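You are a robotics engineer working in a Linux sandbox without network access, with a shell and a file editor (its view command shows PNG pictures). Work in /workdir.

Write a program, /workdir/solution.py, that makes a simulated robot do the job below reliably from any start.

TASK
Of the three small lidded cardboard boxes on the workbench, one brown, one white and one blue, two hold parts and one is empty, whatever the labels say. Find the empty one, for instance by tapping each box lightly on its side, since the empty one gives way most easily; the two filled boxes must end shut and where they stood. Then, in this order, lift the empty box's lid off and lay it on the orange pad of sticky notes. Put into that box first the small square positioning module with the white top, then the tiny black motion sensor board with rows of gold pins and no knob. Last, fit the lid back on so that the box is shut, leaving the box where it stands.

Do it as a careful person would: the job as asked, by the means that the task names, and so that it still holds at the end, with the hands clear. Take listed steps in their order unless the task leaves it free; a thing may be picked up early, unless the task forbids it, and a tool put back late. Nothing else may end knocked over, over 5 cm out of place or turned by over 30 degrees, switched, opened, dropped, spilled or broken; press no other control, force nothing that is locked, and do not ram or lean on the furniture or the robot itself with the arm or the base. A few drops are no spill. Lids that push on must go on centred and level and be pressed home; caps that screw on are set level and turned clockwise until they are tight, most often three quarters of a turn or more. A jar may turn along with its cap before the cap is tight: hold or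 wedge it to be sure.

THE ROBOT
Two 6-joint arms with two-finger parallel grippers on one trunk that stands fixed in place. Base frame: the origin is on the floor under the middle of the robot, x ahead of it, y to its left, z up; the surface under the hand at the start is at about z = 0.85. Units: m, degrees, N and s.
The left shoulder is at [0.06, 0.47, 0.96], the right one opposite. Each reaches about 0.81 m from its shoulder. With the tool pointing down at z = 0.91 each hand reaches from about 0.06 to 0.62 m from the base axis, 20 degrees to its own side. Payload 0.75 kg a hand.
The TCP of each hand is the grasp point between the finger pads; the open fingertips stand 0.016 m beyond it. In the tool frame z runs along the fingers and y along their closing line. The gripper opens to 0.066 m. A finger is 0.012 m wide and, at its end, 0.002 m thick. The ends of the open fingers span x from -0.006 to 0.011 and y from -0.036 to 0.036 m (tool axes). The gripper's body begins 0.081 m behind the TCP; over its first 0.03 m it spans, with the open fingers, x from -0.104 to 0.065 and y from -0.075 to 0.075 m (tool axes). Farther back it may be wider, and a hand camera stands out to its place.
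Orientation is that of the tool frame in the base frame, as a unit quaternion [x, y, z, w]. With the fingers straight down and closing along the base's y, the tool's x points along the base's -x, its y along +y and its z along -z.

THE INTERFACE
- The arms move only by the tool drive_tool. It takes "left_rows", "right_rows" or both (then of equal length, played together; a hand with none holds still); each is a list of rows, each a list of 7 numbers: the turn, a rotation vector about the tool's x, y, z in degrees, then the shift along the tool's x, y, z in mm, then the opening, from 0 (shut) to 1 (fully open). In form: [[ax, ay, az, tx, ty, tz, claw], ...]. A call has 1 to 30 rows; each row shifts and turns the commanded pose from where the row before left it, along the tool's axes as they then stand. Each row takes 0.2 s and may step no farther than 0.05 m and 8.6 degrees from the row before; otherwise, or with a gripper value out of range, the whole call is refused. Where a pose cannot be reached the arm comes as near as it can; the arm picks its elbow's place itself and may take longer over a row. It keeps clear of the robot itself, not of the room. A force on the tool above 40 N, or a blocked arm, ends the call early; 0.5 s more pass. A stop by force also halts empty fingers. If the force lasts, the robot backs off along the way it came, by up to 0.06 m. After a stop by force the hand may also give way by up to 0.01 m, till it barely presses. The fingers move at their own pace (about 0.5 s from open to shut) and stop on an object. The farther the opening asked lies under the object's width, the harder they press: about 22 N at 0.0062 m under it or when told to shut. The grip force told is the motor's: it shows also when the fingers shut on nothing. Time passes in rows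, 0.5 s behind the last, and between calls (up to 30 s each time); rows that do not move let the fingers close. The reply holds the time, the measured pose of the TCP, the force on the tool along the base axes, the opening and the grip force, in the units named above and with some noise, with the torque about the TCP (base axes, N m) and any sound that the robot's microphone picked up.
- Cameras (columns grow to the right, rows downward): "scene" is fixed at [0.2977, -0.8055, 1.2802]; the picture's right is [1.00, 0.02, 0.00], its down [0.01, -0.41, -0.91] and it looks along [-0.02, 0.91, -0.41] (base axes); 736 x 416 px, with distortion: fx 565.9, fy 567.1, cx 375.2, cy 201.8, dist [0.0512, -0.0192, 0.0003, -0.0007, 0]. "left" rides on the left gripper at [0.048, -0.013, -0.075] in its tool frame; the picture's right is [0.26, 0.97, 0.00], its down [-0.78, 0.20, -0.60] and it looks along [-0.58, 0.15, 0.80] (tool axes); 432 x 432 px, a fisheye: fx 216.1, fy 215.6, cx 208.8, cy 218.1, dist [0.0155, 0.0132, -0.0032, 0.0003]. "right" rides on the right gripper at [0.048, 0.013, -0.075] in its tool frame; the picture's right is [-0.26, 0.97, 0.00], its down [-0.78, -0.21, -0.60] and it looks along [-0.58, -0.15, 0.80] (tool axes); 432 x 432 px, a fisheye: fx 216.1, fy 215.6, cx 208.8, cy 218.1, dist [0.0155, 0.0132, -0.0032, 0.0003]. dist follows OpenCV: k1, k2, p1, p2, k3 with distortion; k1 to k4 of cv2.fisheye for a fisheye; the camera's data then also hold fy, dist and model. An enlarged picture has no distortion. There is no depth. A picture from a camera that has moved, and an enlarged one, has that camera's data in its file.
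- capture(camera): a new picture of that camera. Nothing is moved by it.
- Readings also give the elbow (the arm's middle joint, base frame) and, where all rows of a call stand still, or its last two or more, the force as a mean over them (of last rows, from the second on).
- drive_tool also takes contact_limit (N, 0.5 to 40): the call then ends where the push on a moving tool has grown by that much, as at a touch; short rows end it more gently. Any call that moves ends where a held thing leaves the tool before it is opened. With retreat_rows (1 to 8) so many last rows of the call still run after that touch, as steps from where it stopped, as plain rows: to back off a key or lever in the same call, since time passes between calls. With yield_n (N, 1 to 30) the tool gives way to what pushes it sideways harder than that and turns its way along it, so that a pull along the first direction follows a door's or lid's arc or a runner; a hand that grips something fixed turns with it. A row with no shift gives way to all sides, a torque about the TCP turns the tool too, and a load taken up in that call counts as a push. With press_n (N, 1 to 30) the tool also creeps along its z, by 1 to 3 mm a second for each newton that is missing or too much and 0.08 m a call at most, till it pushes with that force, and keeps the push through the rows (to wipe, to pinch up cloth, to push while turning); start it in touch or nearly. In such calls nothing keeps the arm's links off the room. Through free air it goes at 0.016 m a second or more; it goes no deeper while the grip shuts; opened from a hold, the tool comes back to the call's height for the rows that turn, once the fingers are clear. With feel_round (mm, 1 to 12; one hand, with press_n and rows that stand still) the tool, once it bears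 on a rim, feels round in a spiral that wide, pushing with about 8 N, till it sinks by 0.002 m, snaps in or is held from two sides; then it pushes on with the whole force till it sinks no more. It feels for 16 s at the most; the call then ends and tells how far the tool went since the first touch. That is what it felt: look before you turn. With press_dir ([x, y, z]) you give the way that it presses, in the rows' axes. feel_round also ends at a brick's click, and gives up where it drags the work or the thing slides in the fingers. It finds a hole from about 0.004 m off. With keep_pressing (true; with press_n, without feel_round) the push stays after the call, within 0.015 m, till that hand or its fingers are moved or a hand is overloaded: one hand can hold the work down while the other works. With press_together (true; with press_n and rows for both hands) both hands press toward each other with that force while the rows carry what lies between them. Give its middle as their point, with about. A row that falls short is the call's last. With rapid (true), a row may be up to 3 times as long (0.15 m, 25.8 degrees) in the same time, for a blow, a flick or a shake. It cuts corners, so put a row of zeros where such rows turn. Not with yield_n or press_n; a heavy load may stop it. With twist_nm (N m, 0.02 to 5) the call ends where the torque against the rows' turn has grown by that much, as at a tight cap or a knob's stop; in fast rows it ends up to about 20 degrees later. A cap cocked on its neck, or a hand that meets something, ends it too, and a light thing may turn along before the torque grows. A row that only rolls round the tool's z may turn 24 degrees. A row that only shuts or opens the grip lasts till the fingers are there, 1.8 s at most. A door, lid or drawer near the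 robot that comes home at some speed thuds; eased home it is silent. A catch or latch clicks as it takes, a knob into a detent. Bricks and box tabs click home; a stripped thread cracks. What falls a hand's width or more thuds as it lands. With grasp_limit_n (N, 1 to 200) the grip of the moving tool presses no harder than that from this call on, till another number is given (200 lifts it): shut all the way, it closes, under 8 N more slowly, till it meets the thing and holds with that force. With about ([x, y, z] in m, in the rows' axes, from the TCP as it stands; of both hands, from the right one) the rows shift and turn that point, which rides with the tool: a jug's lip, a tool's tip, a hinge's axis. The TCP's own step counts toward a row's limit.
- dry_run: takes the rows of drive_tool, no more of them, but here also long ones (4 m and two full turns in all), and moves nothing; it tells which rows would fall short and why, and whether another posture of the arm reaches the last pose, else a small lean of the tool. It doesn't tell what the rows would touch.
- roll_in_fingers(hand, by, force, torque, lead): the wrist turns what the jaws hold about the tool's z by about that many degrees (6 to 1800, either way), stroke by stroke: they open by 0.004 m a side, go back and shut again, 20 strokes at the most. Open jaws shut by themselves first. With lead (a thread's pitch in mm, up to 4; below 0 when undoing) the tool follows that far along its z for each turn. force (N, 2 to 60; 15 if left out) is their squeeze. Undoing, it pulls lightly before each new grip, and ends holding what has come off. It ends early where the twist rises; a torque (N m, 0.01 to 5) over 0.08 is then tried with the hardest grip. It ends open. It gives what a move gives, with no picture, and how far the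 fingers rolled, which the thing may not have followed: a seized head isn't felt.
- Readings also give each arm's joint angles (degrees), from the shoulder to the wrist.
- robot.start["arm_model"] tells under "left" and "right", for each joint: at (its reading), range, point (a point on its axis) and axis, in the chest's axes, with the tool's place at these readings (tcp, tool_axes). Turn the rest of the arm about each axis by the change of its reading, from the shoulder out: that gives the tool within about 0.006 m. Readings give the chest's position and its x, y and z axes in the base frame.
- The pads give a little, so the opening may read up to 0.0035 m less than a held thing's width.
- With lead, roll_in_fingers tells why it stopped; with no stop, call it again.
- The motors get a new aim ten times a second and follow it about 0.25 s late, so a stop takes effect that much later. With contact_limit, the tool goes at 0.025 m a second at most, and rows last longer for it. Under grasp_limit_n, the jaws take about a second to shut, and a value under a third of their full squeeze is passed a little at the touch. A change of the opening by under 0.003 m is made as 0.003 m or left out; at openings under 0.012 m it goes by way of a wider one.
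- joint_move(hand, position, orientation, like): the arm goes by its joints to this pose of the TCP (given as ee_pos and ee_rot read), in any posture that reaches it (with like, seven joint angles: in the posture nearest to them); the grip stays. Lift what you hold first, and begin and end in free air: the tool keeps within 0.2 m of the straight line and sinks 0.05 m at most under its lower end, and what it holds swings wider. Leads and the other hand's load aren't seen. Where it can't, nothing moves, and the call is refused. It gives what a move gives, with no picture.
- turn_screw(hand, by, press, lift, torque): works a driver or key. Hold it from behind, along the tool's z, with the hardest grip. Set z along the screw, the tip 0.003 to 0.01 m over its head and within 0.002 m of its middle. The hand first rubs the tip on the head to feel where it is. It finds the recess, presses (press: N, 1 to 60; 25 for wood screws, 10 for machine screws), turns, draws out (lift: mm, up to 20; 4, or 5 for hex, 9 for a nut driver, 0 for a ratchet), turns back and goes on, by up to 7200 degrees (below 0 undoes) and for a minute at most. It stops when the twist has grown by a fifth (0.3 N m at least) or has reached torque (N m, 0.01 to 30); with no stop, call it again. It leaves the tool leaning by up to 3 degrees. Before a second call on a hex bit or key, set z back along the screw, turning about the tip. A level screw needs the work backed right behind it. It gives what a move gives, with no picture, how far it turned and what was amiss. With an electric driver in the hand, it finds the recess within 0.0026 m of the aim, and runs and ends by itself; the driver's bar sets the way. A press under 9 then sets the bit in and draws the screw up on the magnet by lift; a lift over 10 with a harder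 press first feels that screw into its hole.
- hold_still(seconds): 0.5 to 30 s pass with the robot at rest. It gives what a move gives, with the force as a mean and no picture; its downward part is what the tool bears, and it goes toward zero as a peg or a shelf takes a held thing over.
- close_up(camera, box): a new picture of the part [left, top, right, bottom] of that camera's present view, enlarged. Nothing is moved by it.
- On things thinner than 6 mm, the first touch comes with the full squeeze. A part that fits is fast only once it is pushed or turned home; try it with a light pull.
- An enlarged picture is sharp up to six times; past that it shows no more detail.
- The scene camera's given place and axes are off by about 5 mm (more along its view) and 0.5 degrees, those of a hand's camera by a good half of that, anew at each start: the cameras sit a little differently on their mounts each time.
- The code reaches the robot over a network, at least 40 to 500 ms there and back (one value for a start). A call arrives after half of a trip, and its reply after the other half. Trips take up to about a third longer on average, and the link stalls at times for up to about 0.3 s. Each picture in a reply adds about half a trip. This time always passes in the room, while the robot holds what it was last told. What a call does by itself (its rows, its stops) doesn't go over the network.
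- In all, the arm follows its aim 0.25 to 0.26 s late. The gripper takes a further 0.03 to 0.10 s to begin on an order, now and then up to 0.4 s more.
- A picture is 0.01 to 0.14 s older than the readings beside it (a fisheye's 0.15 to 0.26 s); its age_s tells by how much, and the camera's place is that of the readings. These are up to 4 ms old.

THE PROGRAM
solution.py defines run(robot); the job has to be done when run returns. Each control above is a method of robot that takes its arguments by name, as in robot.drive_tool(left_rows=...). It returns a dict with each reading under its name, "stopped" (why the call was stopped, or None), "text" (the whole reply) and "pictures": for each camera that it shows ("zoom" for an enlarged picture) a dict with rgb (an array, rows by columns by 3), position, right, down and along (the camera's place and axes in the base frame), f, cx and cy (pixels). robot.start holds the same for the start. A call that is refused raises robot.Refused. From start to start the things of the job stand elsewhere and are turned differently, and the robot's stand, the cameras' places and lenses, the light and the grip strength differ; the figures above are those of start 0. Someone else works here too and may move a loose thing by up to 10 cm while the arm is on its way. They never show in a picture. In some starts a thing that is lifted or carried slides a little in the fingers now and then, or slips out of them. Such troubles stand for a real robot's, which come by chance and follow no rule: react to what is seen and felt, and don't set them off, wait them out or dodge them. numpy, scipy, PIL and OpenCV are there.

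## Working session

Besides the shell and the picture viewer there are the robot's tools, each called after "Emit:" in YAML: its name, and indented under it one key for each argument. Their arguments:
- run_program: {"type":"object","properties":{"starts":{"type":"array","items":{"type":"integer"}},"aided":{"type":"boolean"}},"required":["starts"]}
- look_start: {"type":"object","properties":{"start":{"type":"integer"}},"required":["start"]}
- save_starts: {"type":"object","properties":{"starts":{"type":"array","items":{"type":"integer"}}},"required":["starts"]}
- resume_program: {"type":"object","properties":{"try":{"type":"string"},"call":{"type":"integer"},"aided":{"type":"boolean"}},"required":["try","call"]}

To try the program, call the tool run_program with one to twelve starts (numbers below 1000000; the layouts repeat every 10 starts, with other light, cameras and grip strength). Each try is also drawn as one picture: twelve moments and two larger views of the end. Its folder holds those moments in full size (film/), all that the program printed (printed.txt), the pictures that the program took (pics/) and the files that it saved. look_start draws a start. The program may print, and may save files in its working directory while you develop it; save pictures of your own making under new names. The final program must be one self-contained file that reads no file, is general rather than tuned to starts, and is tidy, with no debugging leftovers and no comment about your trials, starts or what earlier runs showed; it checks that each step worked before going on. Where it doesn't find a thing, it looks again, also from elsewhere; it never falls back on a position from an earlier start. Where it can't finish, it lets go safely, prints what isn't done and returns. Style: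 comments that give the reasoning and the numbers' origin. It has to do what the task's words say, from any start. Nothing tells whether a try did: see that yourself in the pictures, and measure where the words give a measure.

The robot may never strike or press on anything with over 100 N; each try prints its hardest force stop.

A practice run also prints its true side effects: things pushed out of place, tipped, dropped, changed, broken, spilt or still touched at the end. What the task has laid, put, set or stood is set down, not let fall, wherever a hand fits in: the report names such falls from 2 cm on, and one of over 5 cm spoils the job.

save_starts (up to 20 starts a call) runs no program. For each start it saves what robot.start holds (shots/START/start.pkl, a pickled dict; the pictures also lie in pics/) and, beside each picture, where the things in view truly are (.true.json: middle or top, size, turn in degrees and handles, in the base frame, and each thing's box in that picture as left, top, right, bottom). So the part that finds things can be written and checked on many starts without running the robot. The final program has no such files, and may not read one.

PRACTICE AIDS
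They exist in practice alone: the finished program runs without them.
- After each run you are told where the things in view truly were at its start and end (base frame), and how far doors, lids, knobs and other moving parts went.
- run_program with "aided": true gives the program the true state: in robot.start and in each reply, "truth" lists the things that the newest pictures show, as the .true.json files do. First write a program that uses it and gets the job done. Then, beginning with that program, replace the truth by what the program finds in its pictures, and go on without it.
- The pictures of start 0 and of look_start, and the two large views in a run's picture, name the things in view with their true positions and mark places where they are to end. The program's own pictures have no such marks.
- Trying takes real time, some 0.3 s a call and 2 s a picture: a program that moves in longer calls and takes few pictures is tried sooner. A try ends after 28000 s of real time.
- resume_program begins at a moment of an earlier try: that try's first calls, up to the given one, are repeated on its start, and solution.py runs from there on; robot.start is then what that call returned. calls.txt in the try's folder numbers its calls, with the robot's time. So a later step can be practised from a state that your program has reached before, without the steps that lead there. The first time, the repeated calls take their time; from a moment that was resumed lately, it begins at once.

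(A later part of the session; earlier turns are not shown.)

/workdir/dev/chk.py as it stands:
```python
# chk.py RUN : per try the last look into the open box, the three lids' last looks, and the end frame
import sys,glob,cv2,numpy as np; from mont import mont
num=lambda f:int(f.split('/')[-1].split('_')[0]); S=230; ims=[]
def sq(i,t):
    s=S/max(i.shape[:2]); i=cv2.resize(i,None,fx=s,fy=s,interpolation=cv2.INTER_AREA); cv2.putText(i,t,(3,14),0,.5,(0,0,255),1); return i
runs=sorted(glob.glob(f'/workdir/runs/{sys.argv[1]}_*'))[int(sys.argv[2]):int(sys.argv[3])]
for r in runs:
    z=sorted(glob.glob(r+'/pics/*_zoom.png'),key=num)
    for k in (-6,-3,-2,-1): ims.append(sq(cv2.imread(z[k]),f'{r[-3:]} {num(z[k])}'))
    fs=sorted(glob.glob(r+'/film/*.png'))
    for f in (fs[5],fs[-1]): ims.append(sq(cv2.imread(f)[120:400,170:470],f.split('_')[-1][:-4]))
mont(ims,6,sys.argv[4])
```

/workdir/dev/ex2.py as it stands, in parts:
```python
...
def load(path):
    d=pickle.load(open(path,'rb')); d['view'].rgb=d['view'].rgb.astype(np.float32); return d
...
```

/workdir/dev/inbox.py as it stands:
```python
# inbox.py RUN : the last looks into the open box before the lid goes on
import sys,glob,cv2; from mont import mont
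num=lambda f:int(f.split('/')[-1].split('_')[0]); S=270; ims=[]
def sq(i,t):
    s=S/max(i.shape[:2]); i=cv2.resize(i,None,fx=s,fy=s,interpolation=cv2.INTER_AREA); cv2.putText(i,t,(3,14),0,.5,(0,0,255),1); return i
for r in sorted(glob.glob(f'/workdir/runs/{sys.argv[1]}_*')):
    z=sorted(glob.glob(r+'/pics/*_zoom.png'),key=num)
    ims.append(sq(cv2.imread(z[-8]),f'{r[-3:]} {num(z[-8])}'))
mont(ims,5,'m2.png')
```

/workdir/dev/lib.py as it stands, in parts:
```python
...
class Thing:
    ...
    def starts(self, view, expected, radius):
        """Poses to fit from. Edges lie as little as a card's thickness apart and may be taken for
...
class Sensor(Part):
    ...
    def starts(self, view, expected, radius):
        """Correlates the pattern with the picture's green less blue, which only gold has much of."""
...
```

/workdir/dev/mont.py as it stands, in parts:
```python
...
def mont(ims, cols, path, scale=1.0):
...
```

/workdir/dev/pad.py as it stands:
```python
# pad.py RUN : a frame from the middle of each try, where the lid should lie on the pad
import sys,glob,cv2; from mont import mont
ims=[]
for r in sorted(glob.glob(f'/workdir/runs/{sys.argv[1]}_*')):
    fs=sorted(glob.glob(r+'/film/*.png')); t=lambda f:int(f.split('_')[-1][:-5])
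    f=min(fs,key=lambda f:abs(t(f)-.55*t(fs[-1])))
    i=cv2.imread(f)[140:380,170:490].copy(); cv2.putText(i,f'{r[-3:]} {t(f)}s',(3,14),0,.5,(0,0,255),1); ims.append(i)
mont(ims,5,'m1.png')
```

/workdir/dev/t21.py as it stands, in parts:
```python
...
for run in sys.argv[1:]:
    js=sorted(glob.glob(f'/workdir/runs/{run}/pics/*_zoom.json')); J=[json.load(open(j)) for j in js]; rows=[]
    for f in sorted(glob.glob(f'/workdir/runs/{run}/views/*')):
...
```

View /workdir/dev/m3.png

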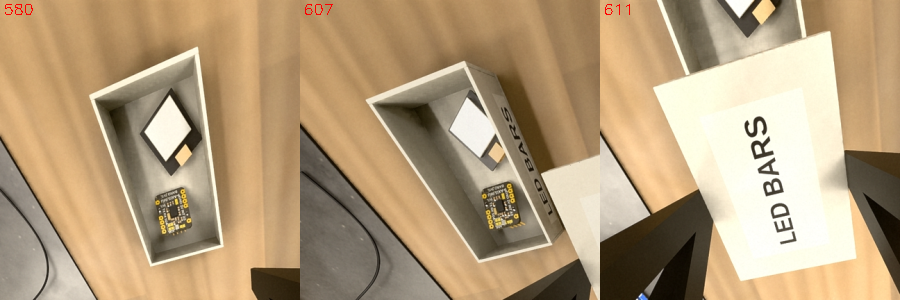

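Emit:
run_program:
  starts: [302,303,304,305,306,307,308,309,310,311]

```text
start 302: the program ran to its end; ended at 619 s after 405 calls; force stops 0; side effects: none; picture: runs/088_start302/film.png
truly, at the start (base frame, m): box lid middle [0.38, -0.039, 0.869], turned -90.0 degrees; sticky notes middle [0.312, -0.309, 0.855], turned 141.0 degrees; positioning module middle [0.434, -0.06, 0.853], turned 85.0 degrees; parts box middle [0.38, -0.039, 0.861], turned -90.0 degrees; motion sensor board middle [0.426, -0.271, 0.856], turned 142.0 degrees; probe lead middle [0.542, 0.524, 0.857]; probe lead middle [0.61, 0.495, 0.86]; test probe middle [0.615, 0.365, 0.857], turned -90.0 degrees; test probe middle [0.665, 0.365, 0.857], turned -90.0 degrees; meter dial middle [0.69, 0.55, 0.89], turned to -60.0 degrees (shut -60.0, open 60.0); multimeter middle [0.696, 0.55, 0.873], turned -90.0 degrees; power resistor middle [0.712, 0.39, 0.857], turned -90.0 degrees; red lead middle [0.503, 0.145, 0.865]; box lid middle [0.25, -0.039, 0.869], turned -90.0 degrees; cartridge fuse middle [0.71, 0.3, 0.855], turned -90.0 degrees; box lid middle [0.28, 0.121, 0.869], turned -90.0 degrees
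truly, at the end (base frame, m): box lid middle [0.38, -0.042, 0.869], turned -90.0 degrees; sticky notes middle [0.312, -0.309, 0.855], turned 141.0 degrees; positioning module middle [0.379, -0.053, 0.855], turned 89.0 degrees; parts box middle [0.381, -0.042, 0.861], turned -90.0 degrees; motion sensor board middle [0.381, -0.029, 0.858], turned 89.0 degrees; probe lead middle [0.542, 0.524, 0.857]; brass tip cleaner middle [0.56, -0.51, 0.863], turned -90.0 degrees; iron cord middle [0.551, -0.582, 0.857]; solder spool middle [0.57, -0.605, 0.888], turned to -0.0 degrees (shut 0.0, open 360.0); box lid middle [0.28, 0.121, 0.869], turned -90.0 degrees; soldering iron middle [0.629, -0.425, 0.891], turned 0.0 degrees; parts box middle [0.28, 0.121, 0.861], turned -90.0 degrees; solder reel stand middle [0.57, -0.605, 0.874], turned -90.0 degrees; probe lead middle [0.61, 0.495, 0.86]; test probe middle [0.615, 0.365, 0.857], turned -90.0 degrees; red lead middle [0.503, 0.145, 0.865]
truly, parts that move: meter dial turns from -60 (shut) to 60 (open) degrees: -60 at the start, -60 to -60 on the way, -60 at the end; solder spool turns from 0 (shut) to 360 (open) degrees: -0 at the start, -0 to -0 on the way, -0 at the end; servo tester switch turns from -12 (shut) to 12 (open) degrees: -12 at the start, -12 to -12 on the way, -12 at the end; servo tester dial turns from -90 (shut) to 90 (open) degrees: 0 at the start, 0 to 0 on the way, 0 at the end; encoder knob turns from 0 (shut) to 360 (open) degrees: 0 at the start, 0 to 0 on the way, 0 at the end
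Trouble: the right arm was stopped: stopped in row 12 (right hand): the held thing left the tool; the commanded pose is now the measured one.
Trouble: the fingers had no room at the white lid, so it was pushed along.
The white box is empty.
Done: both parts are in the white box, and all three boxes are shut.

start 303: the program ran to its end; ended at 996 s after 621 calls; force stops 0; side effects: none; picture: runs/088_start303/film.png
truly, at the start (base frame, m): box lid middle [0.38, 0.044, 0.869], turned -90.0 degrees; sticky notes middle [0.256, -0.132, 0.855], turned -22.0 degrees; positioning module middle [0.328, 0.102, 0.853], turned 42.0 degrees; parts box middle [0.38, 0.044, 0.861], turned -90.0 degrees; motion sensor board middle [0.392, -0.116, 0.856], turned -65.0 degrees; box lid middle [0.25, 0.044, 0.869], turned -90.0 degrees; parts box middle [0.25, 0.044, 0.861], turned -90.0 degrees; box lid middle [0.28, 0.204, 0.869], turned -90.0 degrees; parts box middle [0.28, 0.204, 0.861], turned -90.0 degrees; black lead middle [0.499, -0.083, 0.864]; red lead middle [0.503, 0.095, 0.865]; encoder knob middle [0.509, -0.031, 0.875], turned to 0.0 degrees (shut 0.0, open 360.0); rotary encoder middle [0.513, -0.031, 0.859], turned -87.0 degrees; display module middle [0.513, 0.016, 0.854], turned -88.0 degrees; charger board middle [0.516, -0.01, 0.854], turned -89.0 degrees; servo lead middle [0.561, -0.117, 0.856]
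truly, at the end (base frame, m): box lid middle [0.379, 0.042, 0.869], turned -91.0 degrees; sticky notes middle [0.256, -0.132, 0.855], turned -22.0 degrees; parts box middle [0.379, 0.042, 0.861], turned -91.0 degrees; box lid middle [0.28, 0.204, 0.869], turned -90.0 degrees; parts box middle [0.28, 0.204, 0.861], turned -90.0 degrees; probe lead middle [0.542, 0.474, 0.857]; brass tip cleaner middle [0.56, -0.56, 0.863], turned -90.0 degrees; soldering iron middle [0.629, -0.475, 0.891], turned 0.0 degrees; iron cord middle [0.552, -0.632, 0.857]; probe lead middle [0.61, 0.445, 0.86]; solder spool middle [0.57, -0.655, 0.888], turned to -0.0 degrees (shut 0.0, open 360.0); solder reel stand middle [0.57, -0.655, 0.874], turned -90.0 degrees; test probe middle [0.615, 0.315, 0.857], turned -90.0 degrees; header board middle [0.63, -0.345, 0.858], turned -90.0 degrees; servo plug middle [0.573, -0.236, 0.853], turned 0.0 degrees; iron rest middle [0.657, -0.475, 0.876], turned -90.0 degrees
truly, parts that move: encoder knob turns from 0 (shut) to 360 (open) degrees: 0 at the start, 0 to 0 on the way, 0 at the end; meter dial turns from -60 (shut) to 60 (open) degrees: -60 at the start, -60 to -60 on the way, -60 at the end; plus contact spring slides from 0 (shut) to 2 (open) mm: -0 at the start, -0 to -0 on the way, -0 at the end; servo tester switch turns from -12 (shut) to 12 (open) degrees: -12 at the start, -12 to -12 on the way, -12 at the end; servo tester dial turns from -90 (shut) to 90 (open) degrees: 0 at the start, 0 to 0 on the way, 0 at the end; solder spool turns from 0 (shut) to 360 (open) degrees: -0 at the start, -0 to -0 on the way, -0 at the end
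The white box is empty.
Trouble: the right arm was stopped: stopped in row 8 (right hand): the held thing left the tool; the commanded pose is now the measured one.
Trouble: the right arm was stopped: stopped in row 12 (right hand): the held thing left the tool; the commanded pose is now the measured one.
Trouble: the right arm was stopped: stopped in row 8 (right hand): the held thing left the tool; the commanded pose is now the measured one.
Trouble: the white lid does not sit right on the white box.
Trouble: the left arm was stopped: stopped in row 8 (left hand): the held thing left the tool; the commanded pose is now the measured one.
Done: both parts are in the white box, and all three boxes are shut.

start 304: the program ran to its end; ended at 413 s after 275 calls; force stops 0; side effects: none; picture: runs/088_start304/film.png
truly, at the start (base frame, m): 
truly, at the end (base frame, m): box lid middle [0.379, 0.112, 0.869], turned -91.0 degrees; sticky notes middle [0.315, -0.007, 0.855], turned -66.0 degrees; positioning module middle [0.377, 0.102, 0.855], turned 180.0 degrees; parts box middle [0.379, 0.112, 0.861], turned -91.0 degrees; motion sensor board middle [0.378, 0.125, 0.858], turned -91.0 degrees; box lid middle [0.28, 0.271, 0.869], turned -90.0 degrees; parts box middle [0.28, 0.271, 0.861], turned -90.0 degrees; probe lead middle [0.542, 0.424, 0.857]; brass tip cleaner middle [0.56, -0.61, 0.863], turned -90.0 degrees; soldering iron middle [0.629, -0.525, 0.891], turned 0.0 degrees; probe lead middle [0.61, 0.395, 0.86]; box lid middle [0.25, 0.111, 0.869], turned -90.0 degrees; parts box middle [0.25, 0.111, 0.861], turned -90.0 degrees; header board middle [0.63, -0.395, 0.858], turned -90.0 degrees; iron cord middle [0.552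, -0.682, 0.857]; solder spool middle [0.57, -0.705, 0.888], turned to -0.0 degrees (shut 0.0, open 360.0)
truly, parts that move: solder spool turns from 0 (shut) to 360 (open) degrees: -0 at the start, -0 to -0 on the way, -0 at the end; encoder knob turns from 0 (shut) to 360 (open) degrees: 0 at the start, 0 to 0 on the way, 0 at the end
The white box is empty.
Trouble: the positioning module is not where it was expected.
Done: both parts are in the white box, and all three boxes are shut.

start 305: the program ran to its end; ended at 789 s after 518 calls; force stops 0; side effects: none; picture: runs/088_start305/film.png
truly, at the start (base frame, m): 
truly, at the end (base frame, m): box lid middle [0.38, -0.058, 0.869], turned -89.0 degrees; sticky notes middle [0.243, -0.157, 0.855], turned -21.0 degrees; positioning module middle [0.379, -0.074, 0.855], turned 46.0 degrees; parts box middle [0.381, -0.058, 0.861], turned -89.0 degrees; motion sensor board middle [0.387, -0.046, 0.858], turned 17.0 degrees; probe lead middle [0.542, 0.524, 0.857]; brass tip cleaner middle [0.56, -0.51, 0.863], turned -90.0 degrees; solder wire middle [0.538, -0.602, 0.876]; iron cord middle [0.552, -0.582, 0.857]; solder spool middle [0.57, -0.605, 0.888], turned to -0.0 degrees (shut 0.0, open 360.0); soldering iron middle [0.629, -0.425, 0.891], turned 0.0 degrees; solder reel stand middle [0.57, -0.605, 0.874], turned -90.0 degrees; box lid middle [0.28, 0.105, 0.869], turned -90.0 degrees; red lead middle [0.503, 0.145, 0.865]; iron rest middle [0.657, -0.425, 0.876], turned -90.0 degrees; header board middle [0.63, -0.295, 0.858], turned -90.0 degrees
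truly, parts that move: servo tester switch turns from -12 (shut) to 12 (open) degrees: -12 at the start, -12 to -12 on the way, -12 at the end; encoder knob turns from 0 (shut) to 360 (open) degrees: 0 at the start, 0 to 0 on the way, 0 at the end; servo tester dial turns from -90 (shut) to 90 (open) degrees: 0 at the start, 0 to 0 on the way, 0 at the end; solder spool turns from 0 (shut) to 360 (open) degrees: -0 at the start, -0 to -0 on the way, -0 at the end
The white box is empty.
Trouble: the positioning module is not where it was expected.
Trouble: the white lid does not sit right on the white box.
Trouble: the white lid does not sit right on the white box.
Done: both parts are in the white box, and all three boxes are shut.

start 306: the program ran to its end; ended at 475 s after 290 calls; force stops 0; side effects: none; picture: runs/088_start306/film.png
truly, at the start (base frame, m): box lid middle [0.38, 0.191, 0.869], turned -90.0 degrees; sticky notes middle [0.305, 0.008, 0.855], turned -172.0 degrees; positioning module middle [0.421, 0.283, 0.853], turned -79.0 degrees; parts box middle [0.38, 0.191, 0.861], turned -90.0 degrees; motion sensor board middle [0.407, 0.111, 0.856], turned 137.0 degrees; brass tip cleaner middle [0.56, -0.56, 0.863], turned -90.0 degrees; soldering iron middle [0.629, -0.475, 0.891], turned 0.0 degrees; box lid middle [0.28, 0.351, 0.869], turned -90.0 degrees; solder wire middle [0.538, -0.652, 0.876]; iron cord middle [0.552, -0.632, 0.857]; parts box middle [0.28, 0.351, 0.861], turned -90.0 degrees; solder spool middle [0.57, -0.655, 0.888], turned to -0.0 degrees (shut 0.0, open 360.0); solder reel stand middle [0.57, -0.655, 0.874], turned -90.0 degrees; header board middle [0.63, -0.345, 0.858], turned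 -90.0 degrees; iron rest middle [0.657, -0.475, 0.876], turned -90.0 degrees; box lid middle [0.25, 0.191, 0.869], turned -90.0 degrees
truly, at the end (base frame, m): box lid middle [0.379, 0.191, 0.869], turned -90.0 degrees; sticky notes middle [0.305, 0.008, 0.855], turned -172.0 degrees; positioning module middle [0.38, 0.182, 0.855], turned -90.0 degrees; parts box middle [0.38, 0.191, 0.861], turned -90.0 degrees; motion sensor board middle [0.381, 0.208, 0.858], turned -180.0 degrees; box lid middle [0.28, 0.351, 0.869], turned -90.0 degrees; parts box middle [0.28, 0.351, 0.861], turned -90.0 degrees; box lid middle [0.25, 0.191, 0.869], turned -90.0 degrees; parts box middle [0.25, 0.191, 0.861], turned -90.0 degrees; probe lead middle [0.542, 0.474, 0.857]; brass tip cleaner middle [0.56, -0.56, 0.863], turned -90.0 degrees; soldering iron middle [0.629, -0.475, 0.891], turned 0.0 degrees; solder wire middle [0.538, -0.652, 0.876]; iron cord middle [0.552, -0.632, 0.857]; solder spool middle [0.57, -0.655, 0.888], turned to -0.0 degrees (shut 0.0, open 360.0); solder reel stand middle [0.57, -0.655, 0.874], turned -90.0 degrees
truly, parts that move: solder spool turns from 0 (shut) to 360 (open) degrees: -0 at the start, -0 to -0 on the way, -0 at the end; encoder knob turns from 0 (shut) to 360 (open) degrees: 0 at the start, 0 to 0 on the way, 0 at the end
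The white box is empty.
Trouble: the positioning module is not where it was expected.
Done: both parts are in the white box, and all three boxes are shut.

start 307: the program ran to its end; ended at 1137 s after 580 calls; force stops 0; side effects: none; picture: runs/088_start307/film.png
truly, at the start (base frame, m): 
truly, at the end (base frame, m): box lid middle [0.378, 0.237, 0.869], turned -87.0 degrees; sticky notes middle [0.238, -0.037, 0.855], turned -9.0 degrees; positioning module middle [0.377, 0.228, 0.855], turned 92.0 degrees; parts box middle [0.379, 0.237, 0.861], turned -87.0 degrees; motion sensor board middle [0.381, 0.251, 0.858], turned -87.0 degrees; box lid middle [0.28, 0.397, 0.869], turned -90.0 degrees; parts box middle [0.28, 0.397, 0.861], turned -90.0 degrees; box lid middle [0.25, 0.237, 0.869], turned -90.0 degrees; parts box middle [0.25, 0.237, 0.861], turned -90.0 degrees; probe lead middle [0.542, 0.524, 0.857]; brass tip cleaner middle [0.56, -0.51, 0.863], turned -90.0 degrees; iron cord middle [0.551, -0.582, 0.857]; solder spool middle [0.57, -0.605, 0.888], turned to -0.0 degrees (shut 0.0, open 360.0); soldering iron middle [0.629, -0.425, 0.891], turned 0.0 degrees; solder reel stand middle [0.57, -0.605, 0.874], turned -90.0 degrees; probe lead middle [0.61, 0.495, 0.86]
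truly, parts that move: solder spool turns from 0 (shut) to 360 (open) degrees: -0 at the start, -0 to -0 on the way, -0 at the end; servo tester switch turns from -12 (shut) to 12 (open) degrees: -12 at the start, -12 to -12 on the way, -12 at the end; servo tester dial turns from -90 (shut) to 90 (open) degrees: 0 at the start, 0 to 0 on the way, 0 at the end; encoder knob turns from 0 (shut) to 360 (open) degrees: 0 at the start, 0 to 0 on the way, 0 at the end
The white box is empty.
Trouble: the left arm was stopped: stopped in row 8 (left hand): the held thing left the tool; the commanded pose is now the measured one.
Done: both parts are in the white box, and all three boxes are shut.

start 308: the program ran to its end; ended at 489 s after 293 calls; force stops 0; side effects: none; picture: runs/088_start308/film.png
truly, at the start (base frame, m): 
truly, at the end (base frame, m): box lid middle [0.382, 0.194, 0.869], turned -90.0 degrees; sticky notes middle [0.293, 0.091, 0.855], turned -40.0 degrees; positioning module middle [0.377, 0.206, 0.855], turned 89.0 degrees; parts box middle [0.382, 0.195, 0.861], turned -90.0 degrees; motion sensor board middle [0.382, 0.178, 0.858], turned 0.0 degrees; box lid middle [0.28, 0.355, 0.869], turned -90.0 degrees; parts box middle [0.28, 0.355, 0.861], turned -90.0 degrees; box lid middle [0.25, 0.195, 0.869], turned -90.0 degrees; parts box middle [0.25, 0.195, 0.861], turned -90.0 degrees; probe lead middle [0.542, 0.474, 0.857]; brass tip cleaner middle [0.56, -0.56, 0.863], turned -90.0 degrees; soldering iron middle [0.629, -0.475, 0.891], turned 0.0 degrees; iron cord middle [0.551, -0.632, 0.857]; probe lead middle [0.61, 0.445, 0.86]; solder spool middle [0.57, -0.655, 0.888], turned to -0.0 degrees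 (shut 0.0, open 360.0); solder reel stand middle [0.57, -0.655, 0.874], turned -90.0 degrees
truly, parts that move: encoder knob turns from 0 (shut) to 360 (open) degrees: 0 at the start, 0 to 0 on the way, 0 at the end; servo tester switch turns from -12 (shut) to 12 (open) degrees: -12 at the start, -12 to -12 on the way, -12 at the end; servo tester dial turns from -90 (shut) to 90 (open) degrees: 0 at the start, 0 to 0 on the way, 0 at the end; solder spool turns from 0 (shut) to 360 (open) degrees: -0 at the start, -0 to -0 on the way, -0 at the end
The white box is empty.
Done: both parts are in the white box, and all three boxes are shut.

start 309: the program ran to its end; ended at 591 s after 391 calls; force stops 0; side effects: none; picture: runs/088_start309/film.png
truly, at the start (base frame, m): box lid middle [0.38, -0.19, 0.869], turned -90.0 degrees; sticky notes middle [0.239, -0.439, 0.855], turned -57.0 degrees; positioning module middle [0.434, -0.073, 0.853], turned 37.0 degrees; parts box middle [0.38, -0.19, 0.861], turned -90.0 degrees; motion sensor board middle [0.351, -0.277, 0.856], turned 148.0 degrees; probe lead middle [0.542, 0.424, 0.857]; probe lead middle [0.61, 0.395, 0.86]; box lid middle [0.25, -0.19, 0.869], turned -90.0 degrees; meter dial middle [0.69, 0.45, 0.89], turned to -60.0 degrees (shut -60.0, open 60.0); parts box middle [0.25, -0.19, 0.861], turned -90.0 degrees; test probe middle [0.615, 0.265, 0.857], turned -90.0 degrees; hot plate switch middle [0.641, 0.647, 0.877], turned to -12.0 degrees (shut -12.0, open 12.0); multimeter middle [0.696, 0.45, 0.873], turned -90.0 degrees; test probe middle [0.665, 0.265, 0.857], turned -90.0 degrees; reflow hot plate middle [0.718, 0.605, 0.883], turned -90.0 degrees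; power resistor middle [0.712, 0.29, 0.857], turned -90.0 degrees
truly, at the end (base frame, m): box lid middle [0.379, -0.19, 0.869], turned -89.0 degrees; sticky notes middle [0.239, -0.439, 0.855], turned -57.0 degrees; parts box middle [0.379, -0.189, 0.861], turned -89.0 degrees; box lid middle [0.25, -0.19, 0.869], turned -90.0 degrees; probe lead middle [0.542, 0.424, 0.857]; parts box middle [0.25, -0.19, 0.861], turned -90.0 degrees; brass tip cleaner middle [0.56, -0.61, 0.863], turned -90.0 degrees; soldering iron middle [0.629, -0.525, 0.891], turned 0.0 degrees; probe lead middle [0.61, 0.395, 0.86]; header board middle [0.63, -0.395, 0.858], turned -90.0 degrees; iron cord middle [0.551, -0.682, 0.857]; solder spool middle [0.57, -0.705, 0.888], turned to -0.0 degrees (shut 0.0, open 360.0); test probe middle [0.615, 0.265, 0.857], turned -90.0 degrees; solder reel stand middle [0.57, -0.705, 0.874], turned -90.0 degrees; iron rest middle [0.657, -0.525, 0.876], turned -90.0 degrees; black lead middle [0.499, -0.133, 0.864]
truly, parts that move: meter dial turns from -60 (shut) to 60 (open) degrees: -60 at the start, -60 to -60 on the way, -60 at the end; hot plate switch turns from -12 (shut) to 12 (open) degrees: -12 at the start, -12 to -12 on the way, -12 at the end; encoder knob turns from 0 (shut) to 360 (open) degrees: 0 at the start, 0 to 0 on the way, 0 at the end; servo tester switch turns from -12 (shut) to 12 (open) degrees: -12 at the start, -12 to -12 on the way, -12 at the end; servo tester dial turns from -90 (shut) to 90 (open) degrees: 0 at the start, 0 to 0 on the way, 0 at the end; solder spool turns from 0 (shut) to 360 (open) degrees: -0 at the start, -0 to -0 on the way, -0 at the end
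The white box is empty.
Trouble: the right arm was stopped: stopped in row 11 (right hand): the held thing left the tool; the commanded pose is now the measured one.
Trouble: the right arm was stopped: stopped in row 11 (right hand): the held thing left the tool; the commanded pose is now the measured one.
Done: both parts are in the white box, and all three boxes are shut.

start 310: the program ran to its end; ended at 612 s after 396 calls; force stops 0; side effects: none; picture: runs/088_start310/film.png
truly, at the start (base frame, m): box lid middle [0.43, -0.017, 0.869], turned -90.0 degrees; sticky notes middle [0.384, -0.257, 0.855], turned 122.0 degrees; positioning module middle [0.415, 0.071, 0.853], turned 20.0 degrees; parts box middle [0.43, -0.017, 0.861], turned -90.0 degrees; motion sensor board middle [0.426, -0.13, 0.856], turned 70.0 degrees; box lid middle [0.33, 0.143, 0.869], turned -90.0 degrees; box lid middle [0.3, -0.017, 0.869], turned -90.0 degrees; parts box middle [0.33, 0.143, 0.861], turned -90.0 degrees; parts box middle [0.3, -0.017, 0.861], turned -90.0 degrees; red lead middle [0.553, 0.145, 0.865]; encoder knob middle [0.559, 0.019, 0.875], turned to 0.0 degrees (shut 0.0, open 360.0); display module middle [0.563, 0.066, 0.854], turned -88.0 degrees; protective film middle [0.563, 0.062, 0.86], turned -88.0 degrees; rotary encoder middle [0.563, 0.019, 0.859], turned -87.0 degrees; black lead middle [0.549, -0.033, 0.864]; charger board middle [0.566, 0.04, 0.854], turned -89.0 degrees
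truly, at the end (base frame, m): box lid middle [0.428, -0.016, 0.869], turned -89.0 degrees; sticky notes middle [0.384, -0.257, 0.855], turned 122.0 degrees; positioning module middle [0.428, -0.03, 0.855], turned 92.0 degrees; parts box middle [0.429, -0.016, 0.861], turned -89.0 degrees; motion sensor board middle [0.427, 0.001, 0.858], turned 94.0 degrees; box lid middle [0.33, 0.143, 0.869], turned -90.0 degrees; parts box middle [0.33, 0.143, 0.861], turned -90.0 degrees; probe lead middle [0.592, 0.524, 0.857]; solder wire middle [0.588, -0.602, 0.876]; brass tip cleaner middle [0.61, -0.51, 0.863], turned -90.0 degrees; iron cord middle [0.601, -0.582, 0.857]; solder spool middle [0.62, -0.605, 0.888], turned to -0.0 degrees (shut 0.0, open 360.0); soldering iron middle [0.679, -0.425, 0.891], turned 0.0 degrees; solder reel stand middle [0.62, -0.605, 0.874], turned -90.0 degrees; probe lead middle [0.66, 0.495, 0.86]
truly, parts that move: encoder knob turns from 0 (shut) to 360 (open) degrees: 0 at the start, 0 to 0 on the way, 0 at the end; solder spool turns from 0 (shut) to 360 (open) degrees: -0 at the start, -0 to -0 on the way, -0 at the end; servo tester switch turns from -12 (shut) to 12 (open) degrees: -12 at the start, -12 to -12 on the way, -12 at the end; servo tester dial turns from -90 (shut) to 90 (open) degrees: 0 at the start, 0 to 0 on the way, 0 at the end
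The white box is empty.
Trouble: the positioning module is not where it was expected.
Trouble: the white lid does not sit right on the white box.
Done: both parts are in the white box, and all three boxes are shut.

start 311: the program ran to its end; ended at 528 s after 362 calls; force stops 0; side effects: none; picture: runs/088_start311/film.png
truly, at the start (base frame, m): box lid middle [0.38, 0.039, 0.869], turned -90.0 degrees; sticky notes middle [0.293, -0.118, 0.855], turned 144.0 degrees; positioning module middle [0.432, 0.132, 0.853], turned -139.0 degrees; parts box middle [0.38, 0.039, 0.861], turned -90.0 degrees; motion sensor board middle [0.378, -0.123, 0.856], turned 39.0 degrees; box lid middle [0.28, 0.199, 0.869], turned -90.0 degrees; box lid middle [0.25, 0.039, 0.869], turned -90.0 degrees; parts box middle [0.28, 0.199, 0.861], turned -90.0 degrees; parts box middle [0.25, 0.039, 0.861], turned -90.0 degrees; black lead middle [0.499, -0.083, 0.864]; encoder knob middle [0.509, -0.031, 0.875], turned to 0.0 degrees (shut 0.0, open 360.0); rotary encoder middle [0.513, -0.031, 0.859], turned -87.0 degrees; servo lead middle [0.561, -0.118, 0.856]; charger board middle [0.516, -0.01, 0.854], turned -89.0 degrees; red lead middle [0.503, 0.095, 0.865]; display module middle [0.513, 0.016, 0.854], turned -88.0 degrees
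truly, at the end (base frame, m): box lid middle [0.379, 0.04, 0.869], turned -90.0 degrees; sticky notes middle [0.293, -0.118, 0.855], turned 144.0 degrees; positioning module middle [0.38, 0.032, 0.855], turned 180.0 degrees; parts box middle [0.38, 0.04, 0.861], turned -90.0 degrees; motion sensor board middle [0.38, 0.058, 0.858], turned 96.0 degrees; box lid middle [0.28, 0.199, 0.869], turned -90.0 degrees; parts box middle [0.28, 0.199, 0.861], turned -90.0 degrees; probe lead middle [0.542, 0.474, 0.857]; brass tip cleaner middle [0.56, -0.56, 0.863], turned -90.0 degrees; soldering iron middle [0.629, -0.475, 0.891], turned 0.0 degrees; iron cord middle [0.551, -0.632, 0.857]; probe lead middle [0.61, 0.445, 0.86]; solder spool middle [0.57, -0.655, 0.888], turned to -0.0 degrees (shut 0.0, open 360.0); solder reel stand middle [0.57, -0.655, 0.874], turned -90.0 degrees; test probe middle [0.615, 0.315, 0.857], turned -90.0 degrees; header board middle [0.63, -0.345, 0.858], turned -90.0 degrees
truly, parts that move: encoder knob turns from 0 (shut) to 360 (open) degrees: 0 at the start, 0 to 0 on the way, 0 at the end; meter dial turns from -60 (shut) to 60 (open) degrees: -60 at the start, -60 to -60 on the way, -60 at the end; solder spool turns from 0 (shut) to 360 (open) degrees: -0 at the start, -0 to -0 on the way, -0 at the end; plus contact spring slides from 0 (shut) to 2 (open) mm: -0 at the start, -0 to -0 on the way, -0 at the end; servo tester switch turns from -12 (shut) to 12 (open) degrees: -12 at the start, -12 to -12 on the way, -12 at the end; servo tester dial turns from -90 (shut) to 90 (open) degrees: 0 at the start, 0 to 0 on the way, 0 at the end
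The white box is empty.
Done: both parts are in the white box, and all three boxes are shut.
```

```bash
cd /workdir/dev; cmp ../solution.py final_088.py && echo same; python3 inbox.py 088; python3 pad.py 088; python3 chk.py 088 0 5 m3.png; python3 chk.py 088 5 10 m4.png
```

```text
same
```

View /workdir/dev/m2.png

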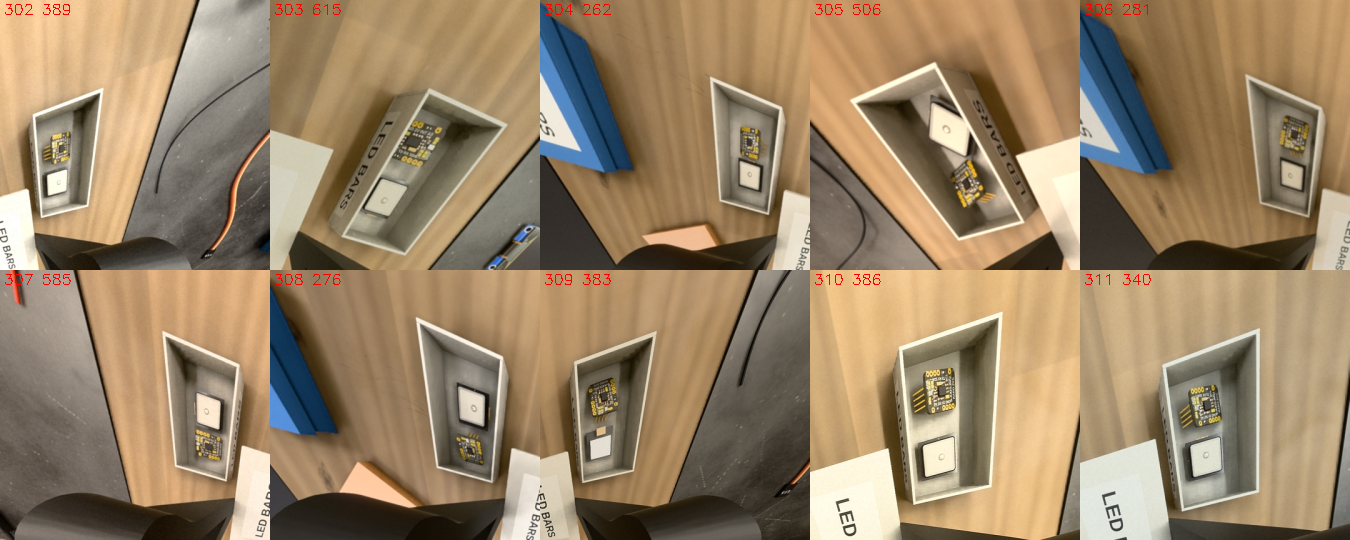

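View /workdir/dev/m1.png

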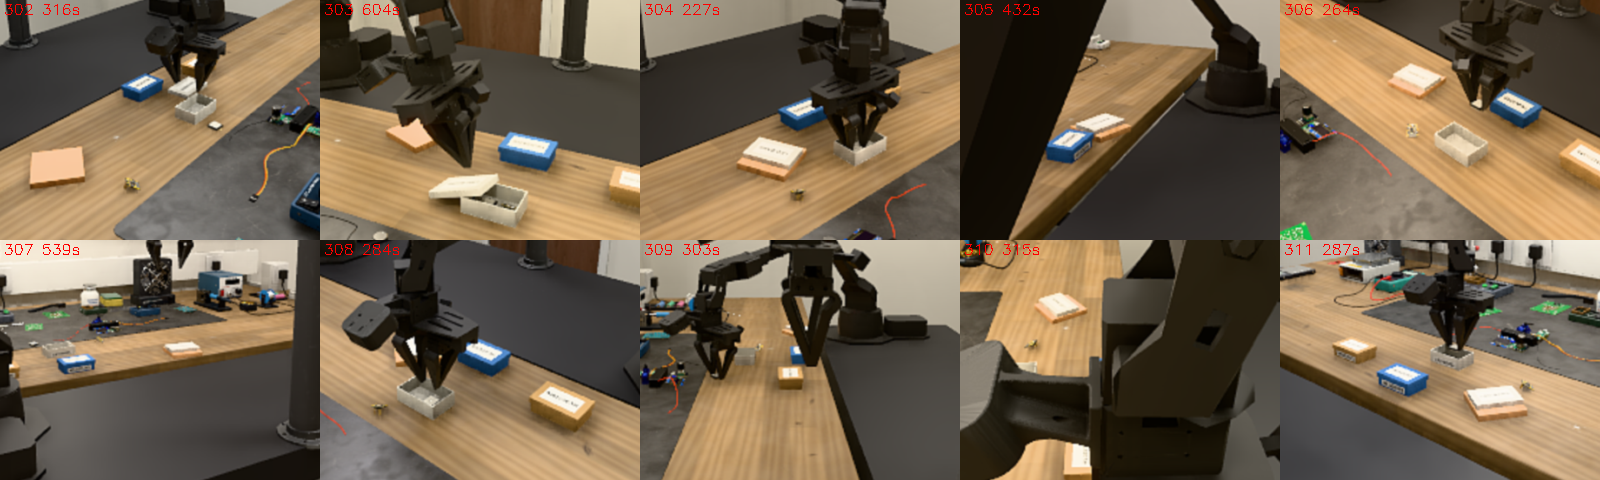

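View /workdir/dev/m3.png

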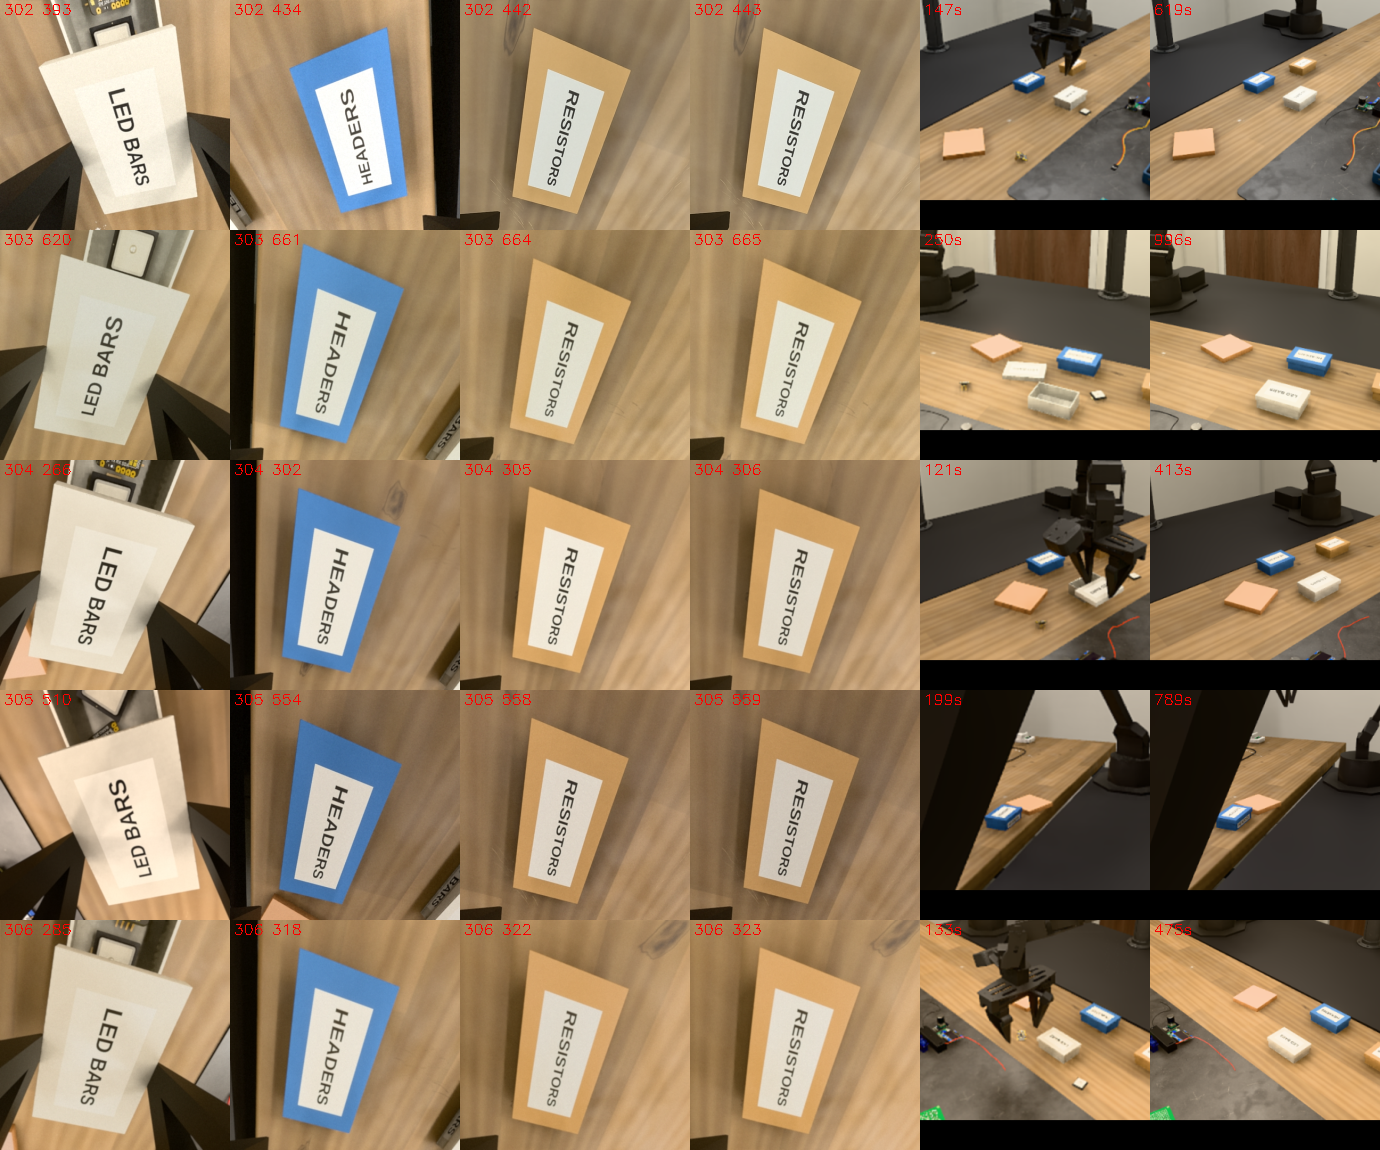

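View /workdir/dev/m4.png

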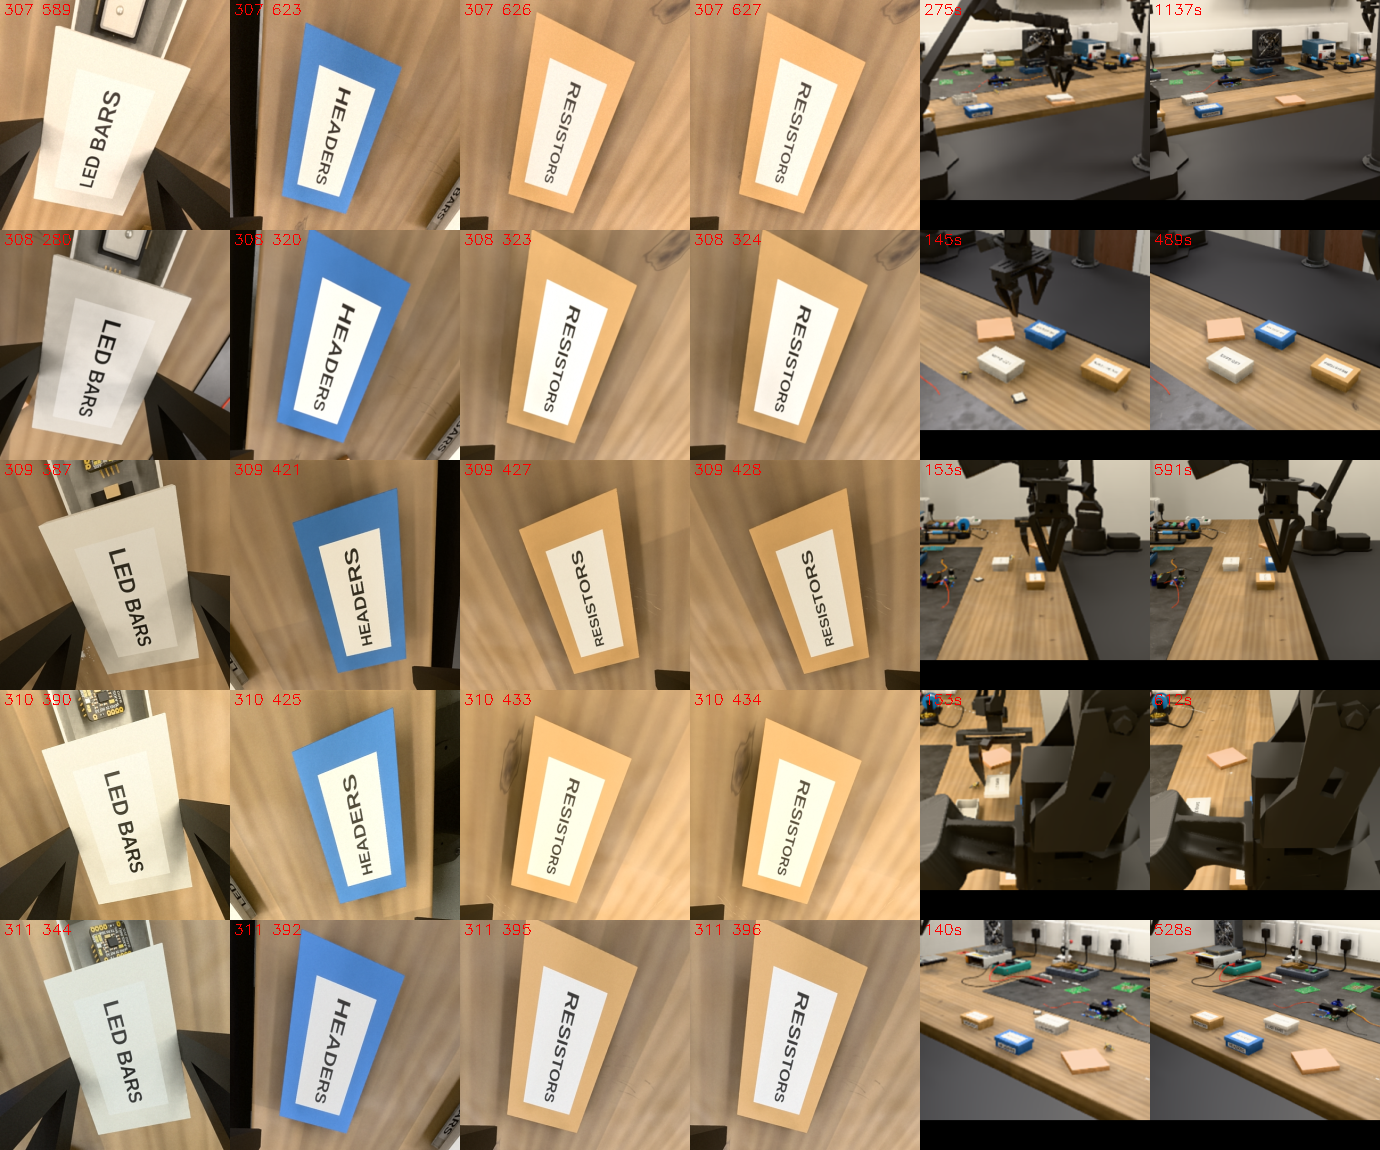

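```bash
cd /workdir/dev && cat > onpad.py <<'E'
# onpad.py RUN starts... : the close views from over the pad (last 5)
import sys,glob,json,cv2,numpy as np; from mont import mont
PADS={0:(.384,-.257),1:(.293,-.118),2:(.312,-.309),3:(.256,-.132),4:(.315,-.007),5:(.239,-.156),6:(.305,.008),7:(.238,-.037),8:(.293,.091),9:(.239,-.439)}
num=lambda f:int(f.split('/')[-1].split('_')[0]); ims=[]; S=220
for s in sys.argv[2:]:
    r=f'/workdir/runs/{sys.argv[1]}_start{s}'; pad=PADS[int(s)%10]
    z=[f for f in sorted(glob.glob(r+'/pics/*_zoom.json'),key=num) for p in [json.load(open(f))['position']] if np.hypot(p[0]-pad[0],p[1]-pad[1])<.1 and p[2]<1.04]
    z=z[-7:]
    for f in z:
        i=cv2.imread(f[:-4]+'png'); k=S/max(i.shape[:2]); i=cv2.resize(i,None,fx=k,fy=k,interpolation=cv2.INTER_AREA); cv2.putText(i,f'{s} {num(f)}',(3,14),0,.5,(0,0,255),1); ims.append(i)
    ims+=[np.zeros((S,S,3),np.uint8)]*(7-len(z))
mont(ims,7,'m1.png')
E
python3 onpad.py 088 302 303 308 309; ls ../runs/088_start307/pics | grep -v json | sed 's/.png//' | tr '\n' ' '
```

```text
000_left 000_right 000_scene 008_zoom 009_zoom 014_left 015_zoom 016_zoom 017_zoom 019_zoom 020_zoom 021_zoom 022_zoom 027_zoom 031_zoom 037_zoom 038_zoom 042_right 046_right 050_right 051_zoom 052_zoom 056_right 057_zoom 063_zoom 067_zoom 076_left 077_zoom 078_zoom 079_zoom 081_zoom 082_zoom 083_zoom 084_zoom 085_zoom 087_zoom 096_right 097_zoom 098_zoom 099_zoom 100_zoom 101_zoom 110_left 111_zoom 112_zoom 113_zoom 117_zoom 121_zoom 128_zoom 131_zoom 153_zoom 158_zoom 159_zoom 162_zoom 163_zoom 178_zoom 188_zoom 192_zoom 210_zoom 229_zoom 232_left 233_zoom 234_zoom 235_zoom 236_zoom 237_zoom 238_zoom 240_zoom 241_zoom 242_zoom 243_zoom 244_zoom 245_zoom 246_zoom 247_zoom 248_zoom 249_zoom 251_zoom 252_zoom 253_zoom 254_zoom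 255_zoom 256_zoom 257_zoom 258_zoom 259_zoom 260_zoom 265_left 266_zoom 267_zoom 268_zoom 269_zoom 270_zoom 271_zoom 272_zoom 273_zoom 275_zoom 276_zoom 277_zoom 278_zoom 279_zoom 280_zoom 281_zoom 282_zoom 286_left 287_zoom 288_zoom 289_zoom 290_zoom 291_zoom 292_zoom 293_zoom 294_zoom 295_zoom 296_zoom 297_zoom 298_zoom 299_zoom 301_zoom 302_zoom 303_zoom 304_zoom 312_right 313_zoom 314_zoom 316_zoom 317_zoom 318_zoom 322_right 323_zoom 324_zoom 325_zoom 326_zoom 327_zoom 331_right 332_zoom 333_zoom 334_zoom 335_zoom 336_zoom 343_left 344_zoom 345_zoom 346_zoom 347_zoom 349_zoom 350_zoom 351_zoom 352_zoom 353_zoom 354_zoom 355_zoom 356_zoom 357_zoom 358_zoom 359_zoom 360_zoom 361_zoom 362_zoom 363_zoom 365_zoom 366_zoom 369_left 370_zoom 371_zoom 372_zoom 373_zoom 374_zoom 375_zoom 376_zoom 377_zoom 378_zoom 379_zoom 380_zoom 381_zoom 386_left 387_zoom 388_zoom 389_zoom 390_zoom 391_zoom 392_zoom 393_zoom 394_zoom 395_zoom 396_zoom 397_zoom 405_right 406_zoom 407_zoom 408_zoom 409_zoom 410_zoom 413_right 414_zoom 415_zoom 416_zoom 417_zoom 418_zoom 423_right 424_zoom 425_zoom 426_zoom 427_zoom 428_zoom 435_left 436_zoom 437_zoom 438_zoom 439_zoom 440_zoom 441_zoom 442_zoom 444_zoom 445_zoom 446_zoom 447_zoom 448_zoom 449_zoom 450_zoom 451_zoom 452_zoom 453_zoom 454_zoom 455_zoom 456_zoom 463_zoom 467_zoom 480_zoom 483_zoom 484_zoom 502_zoom 508_zoom 511_zoom 529_zoom 532_zoom 533_zoom 556_zoom 562_zoom 566_zoom 581_zoom 584_zoom 585_zoom 588_zoom 589_zoom 618_zoom 622_zoom 623_zoom 626_zoom 627_zoom 
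```

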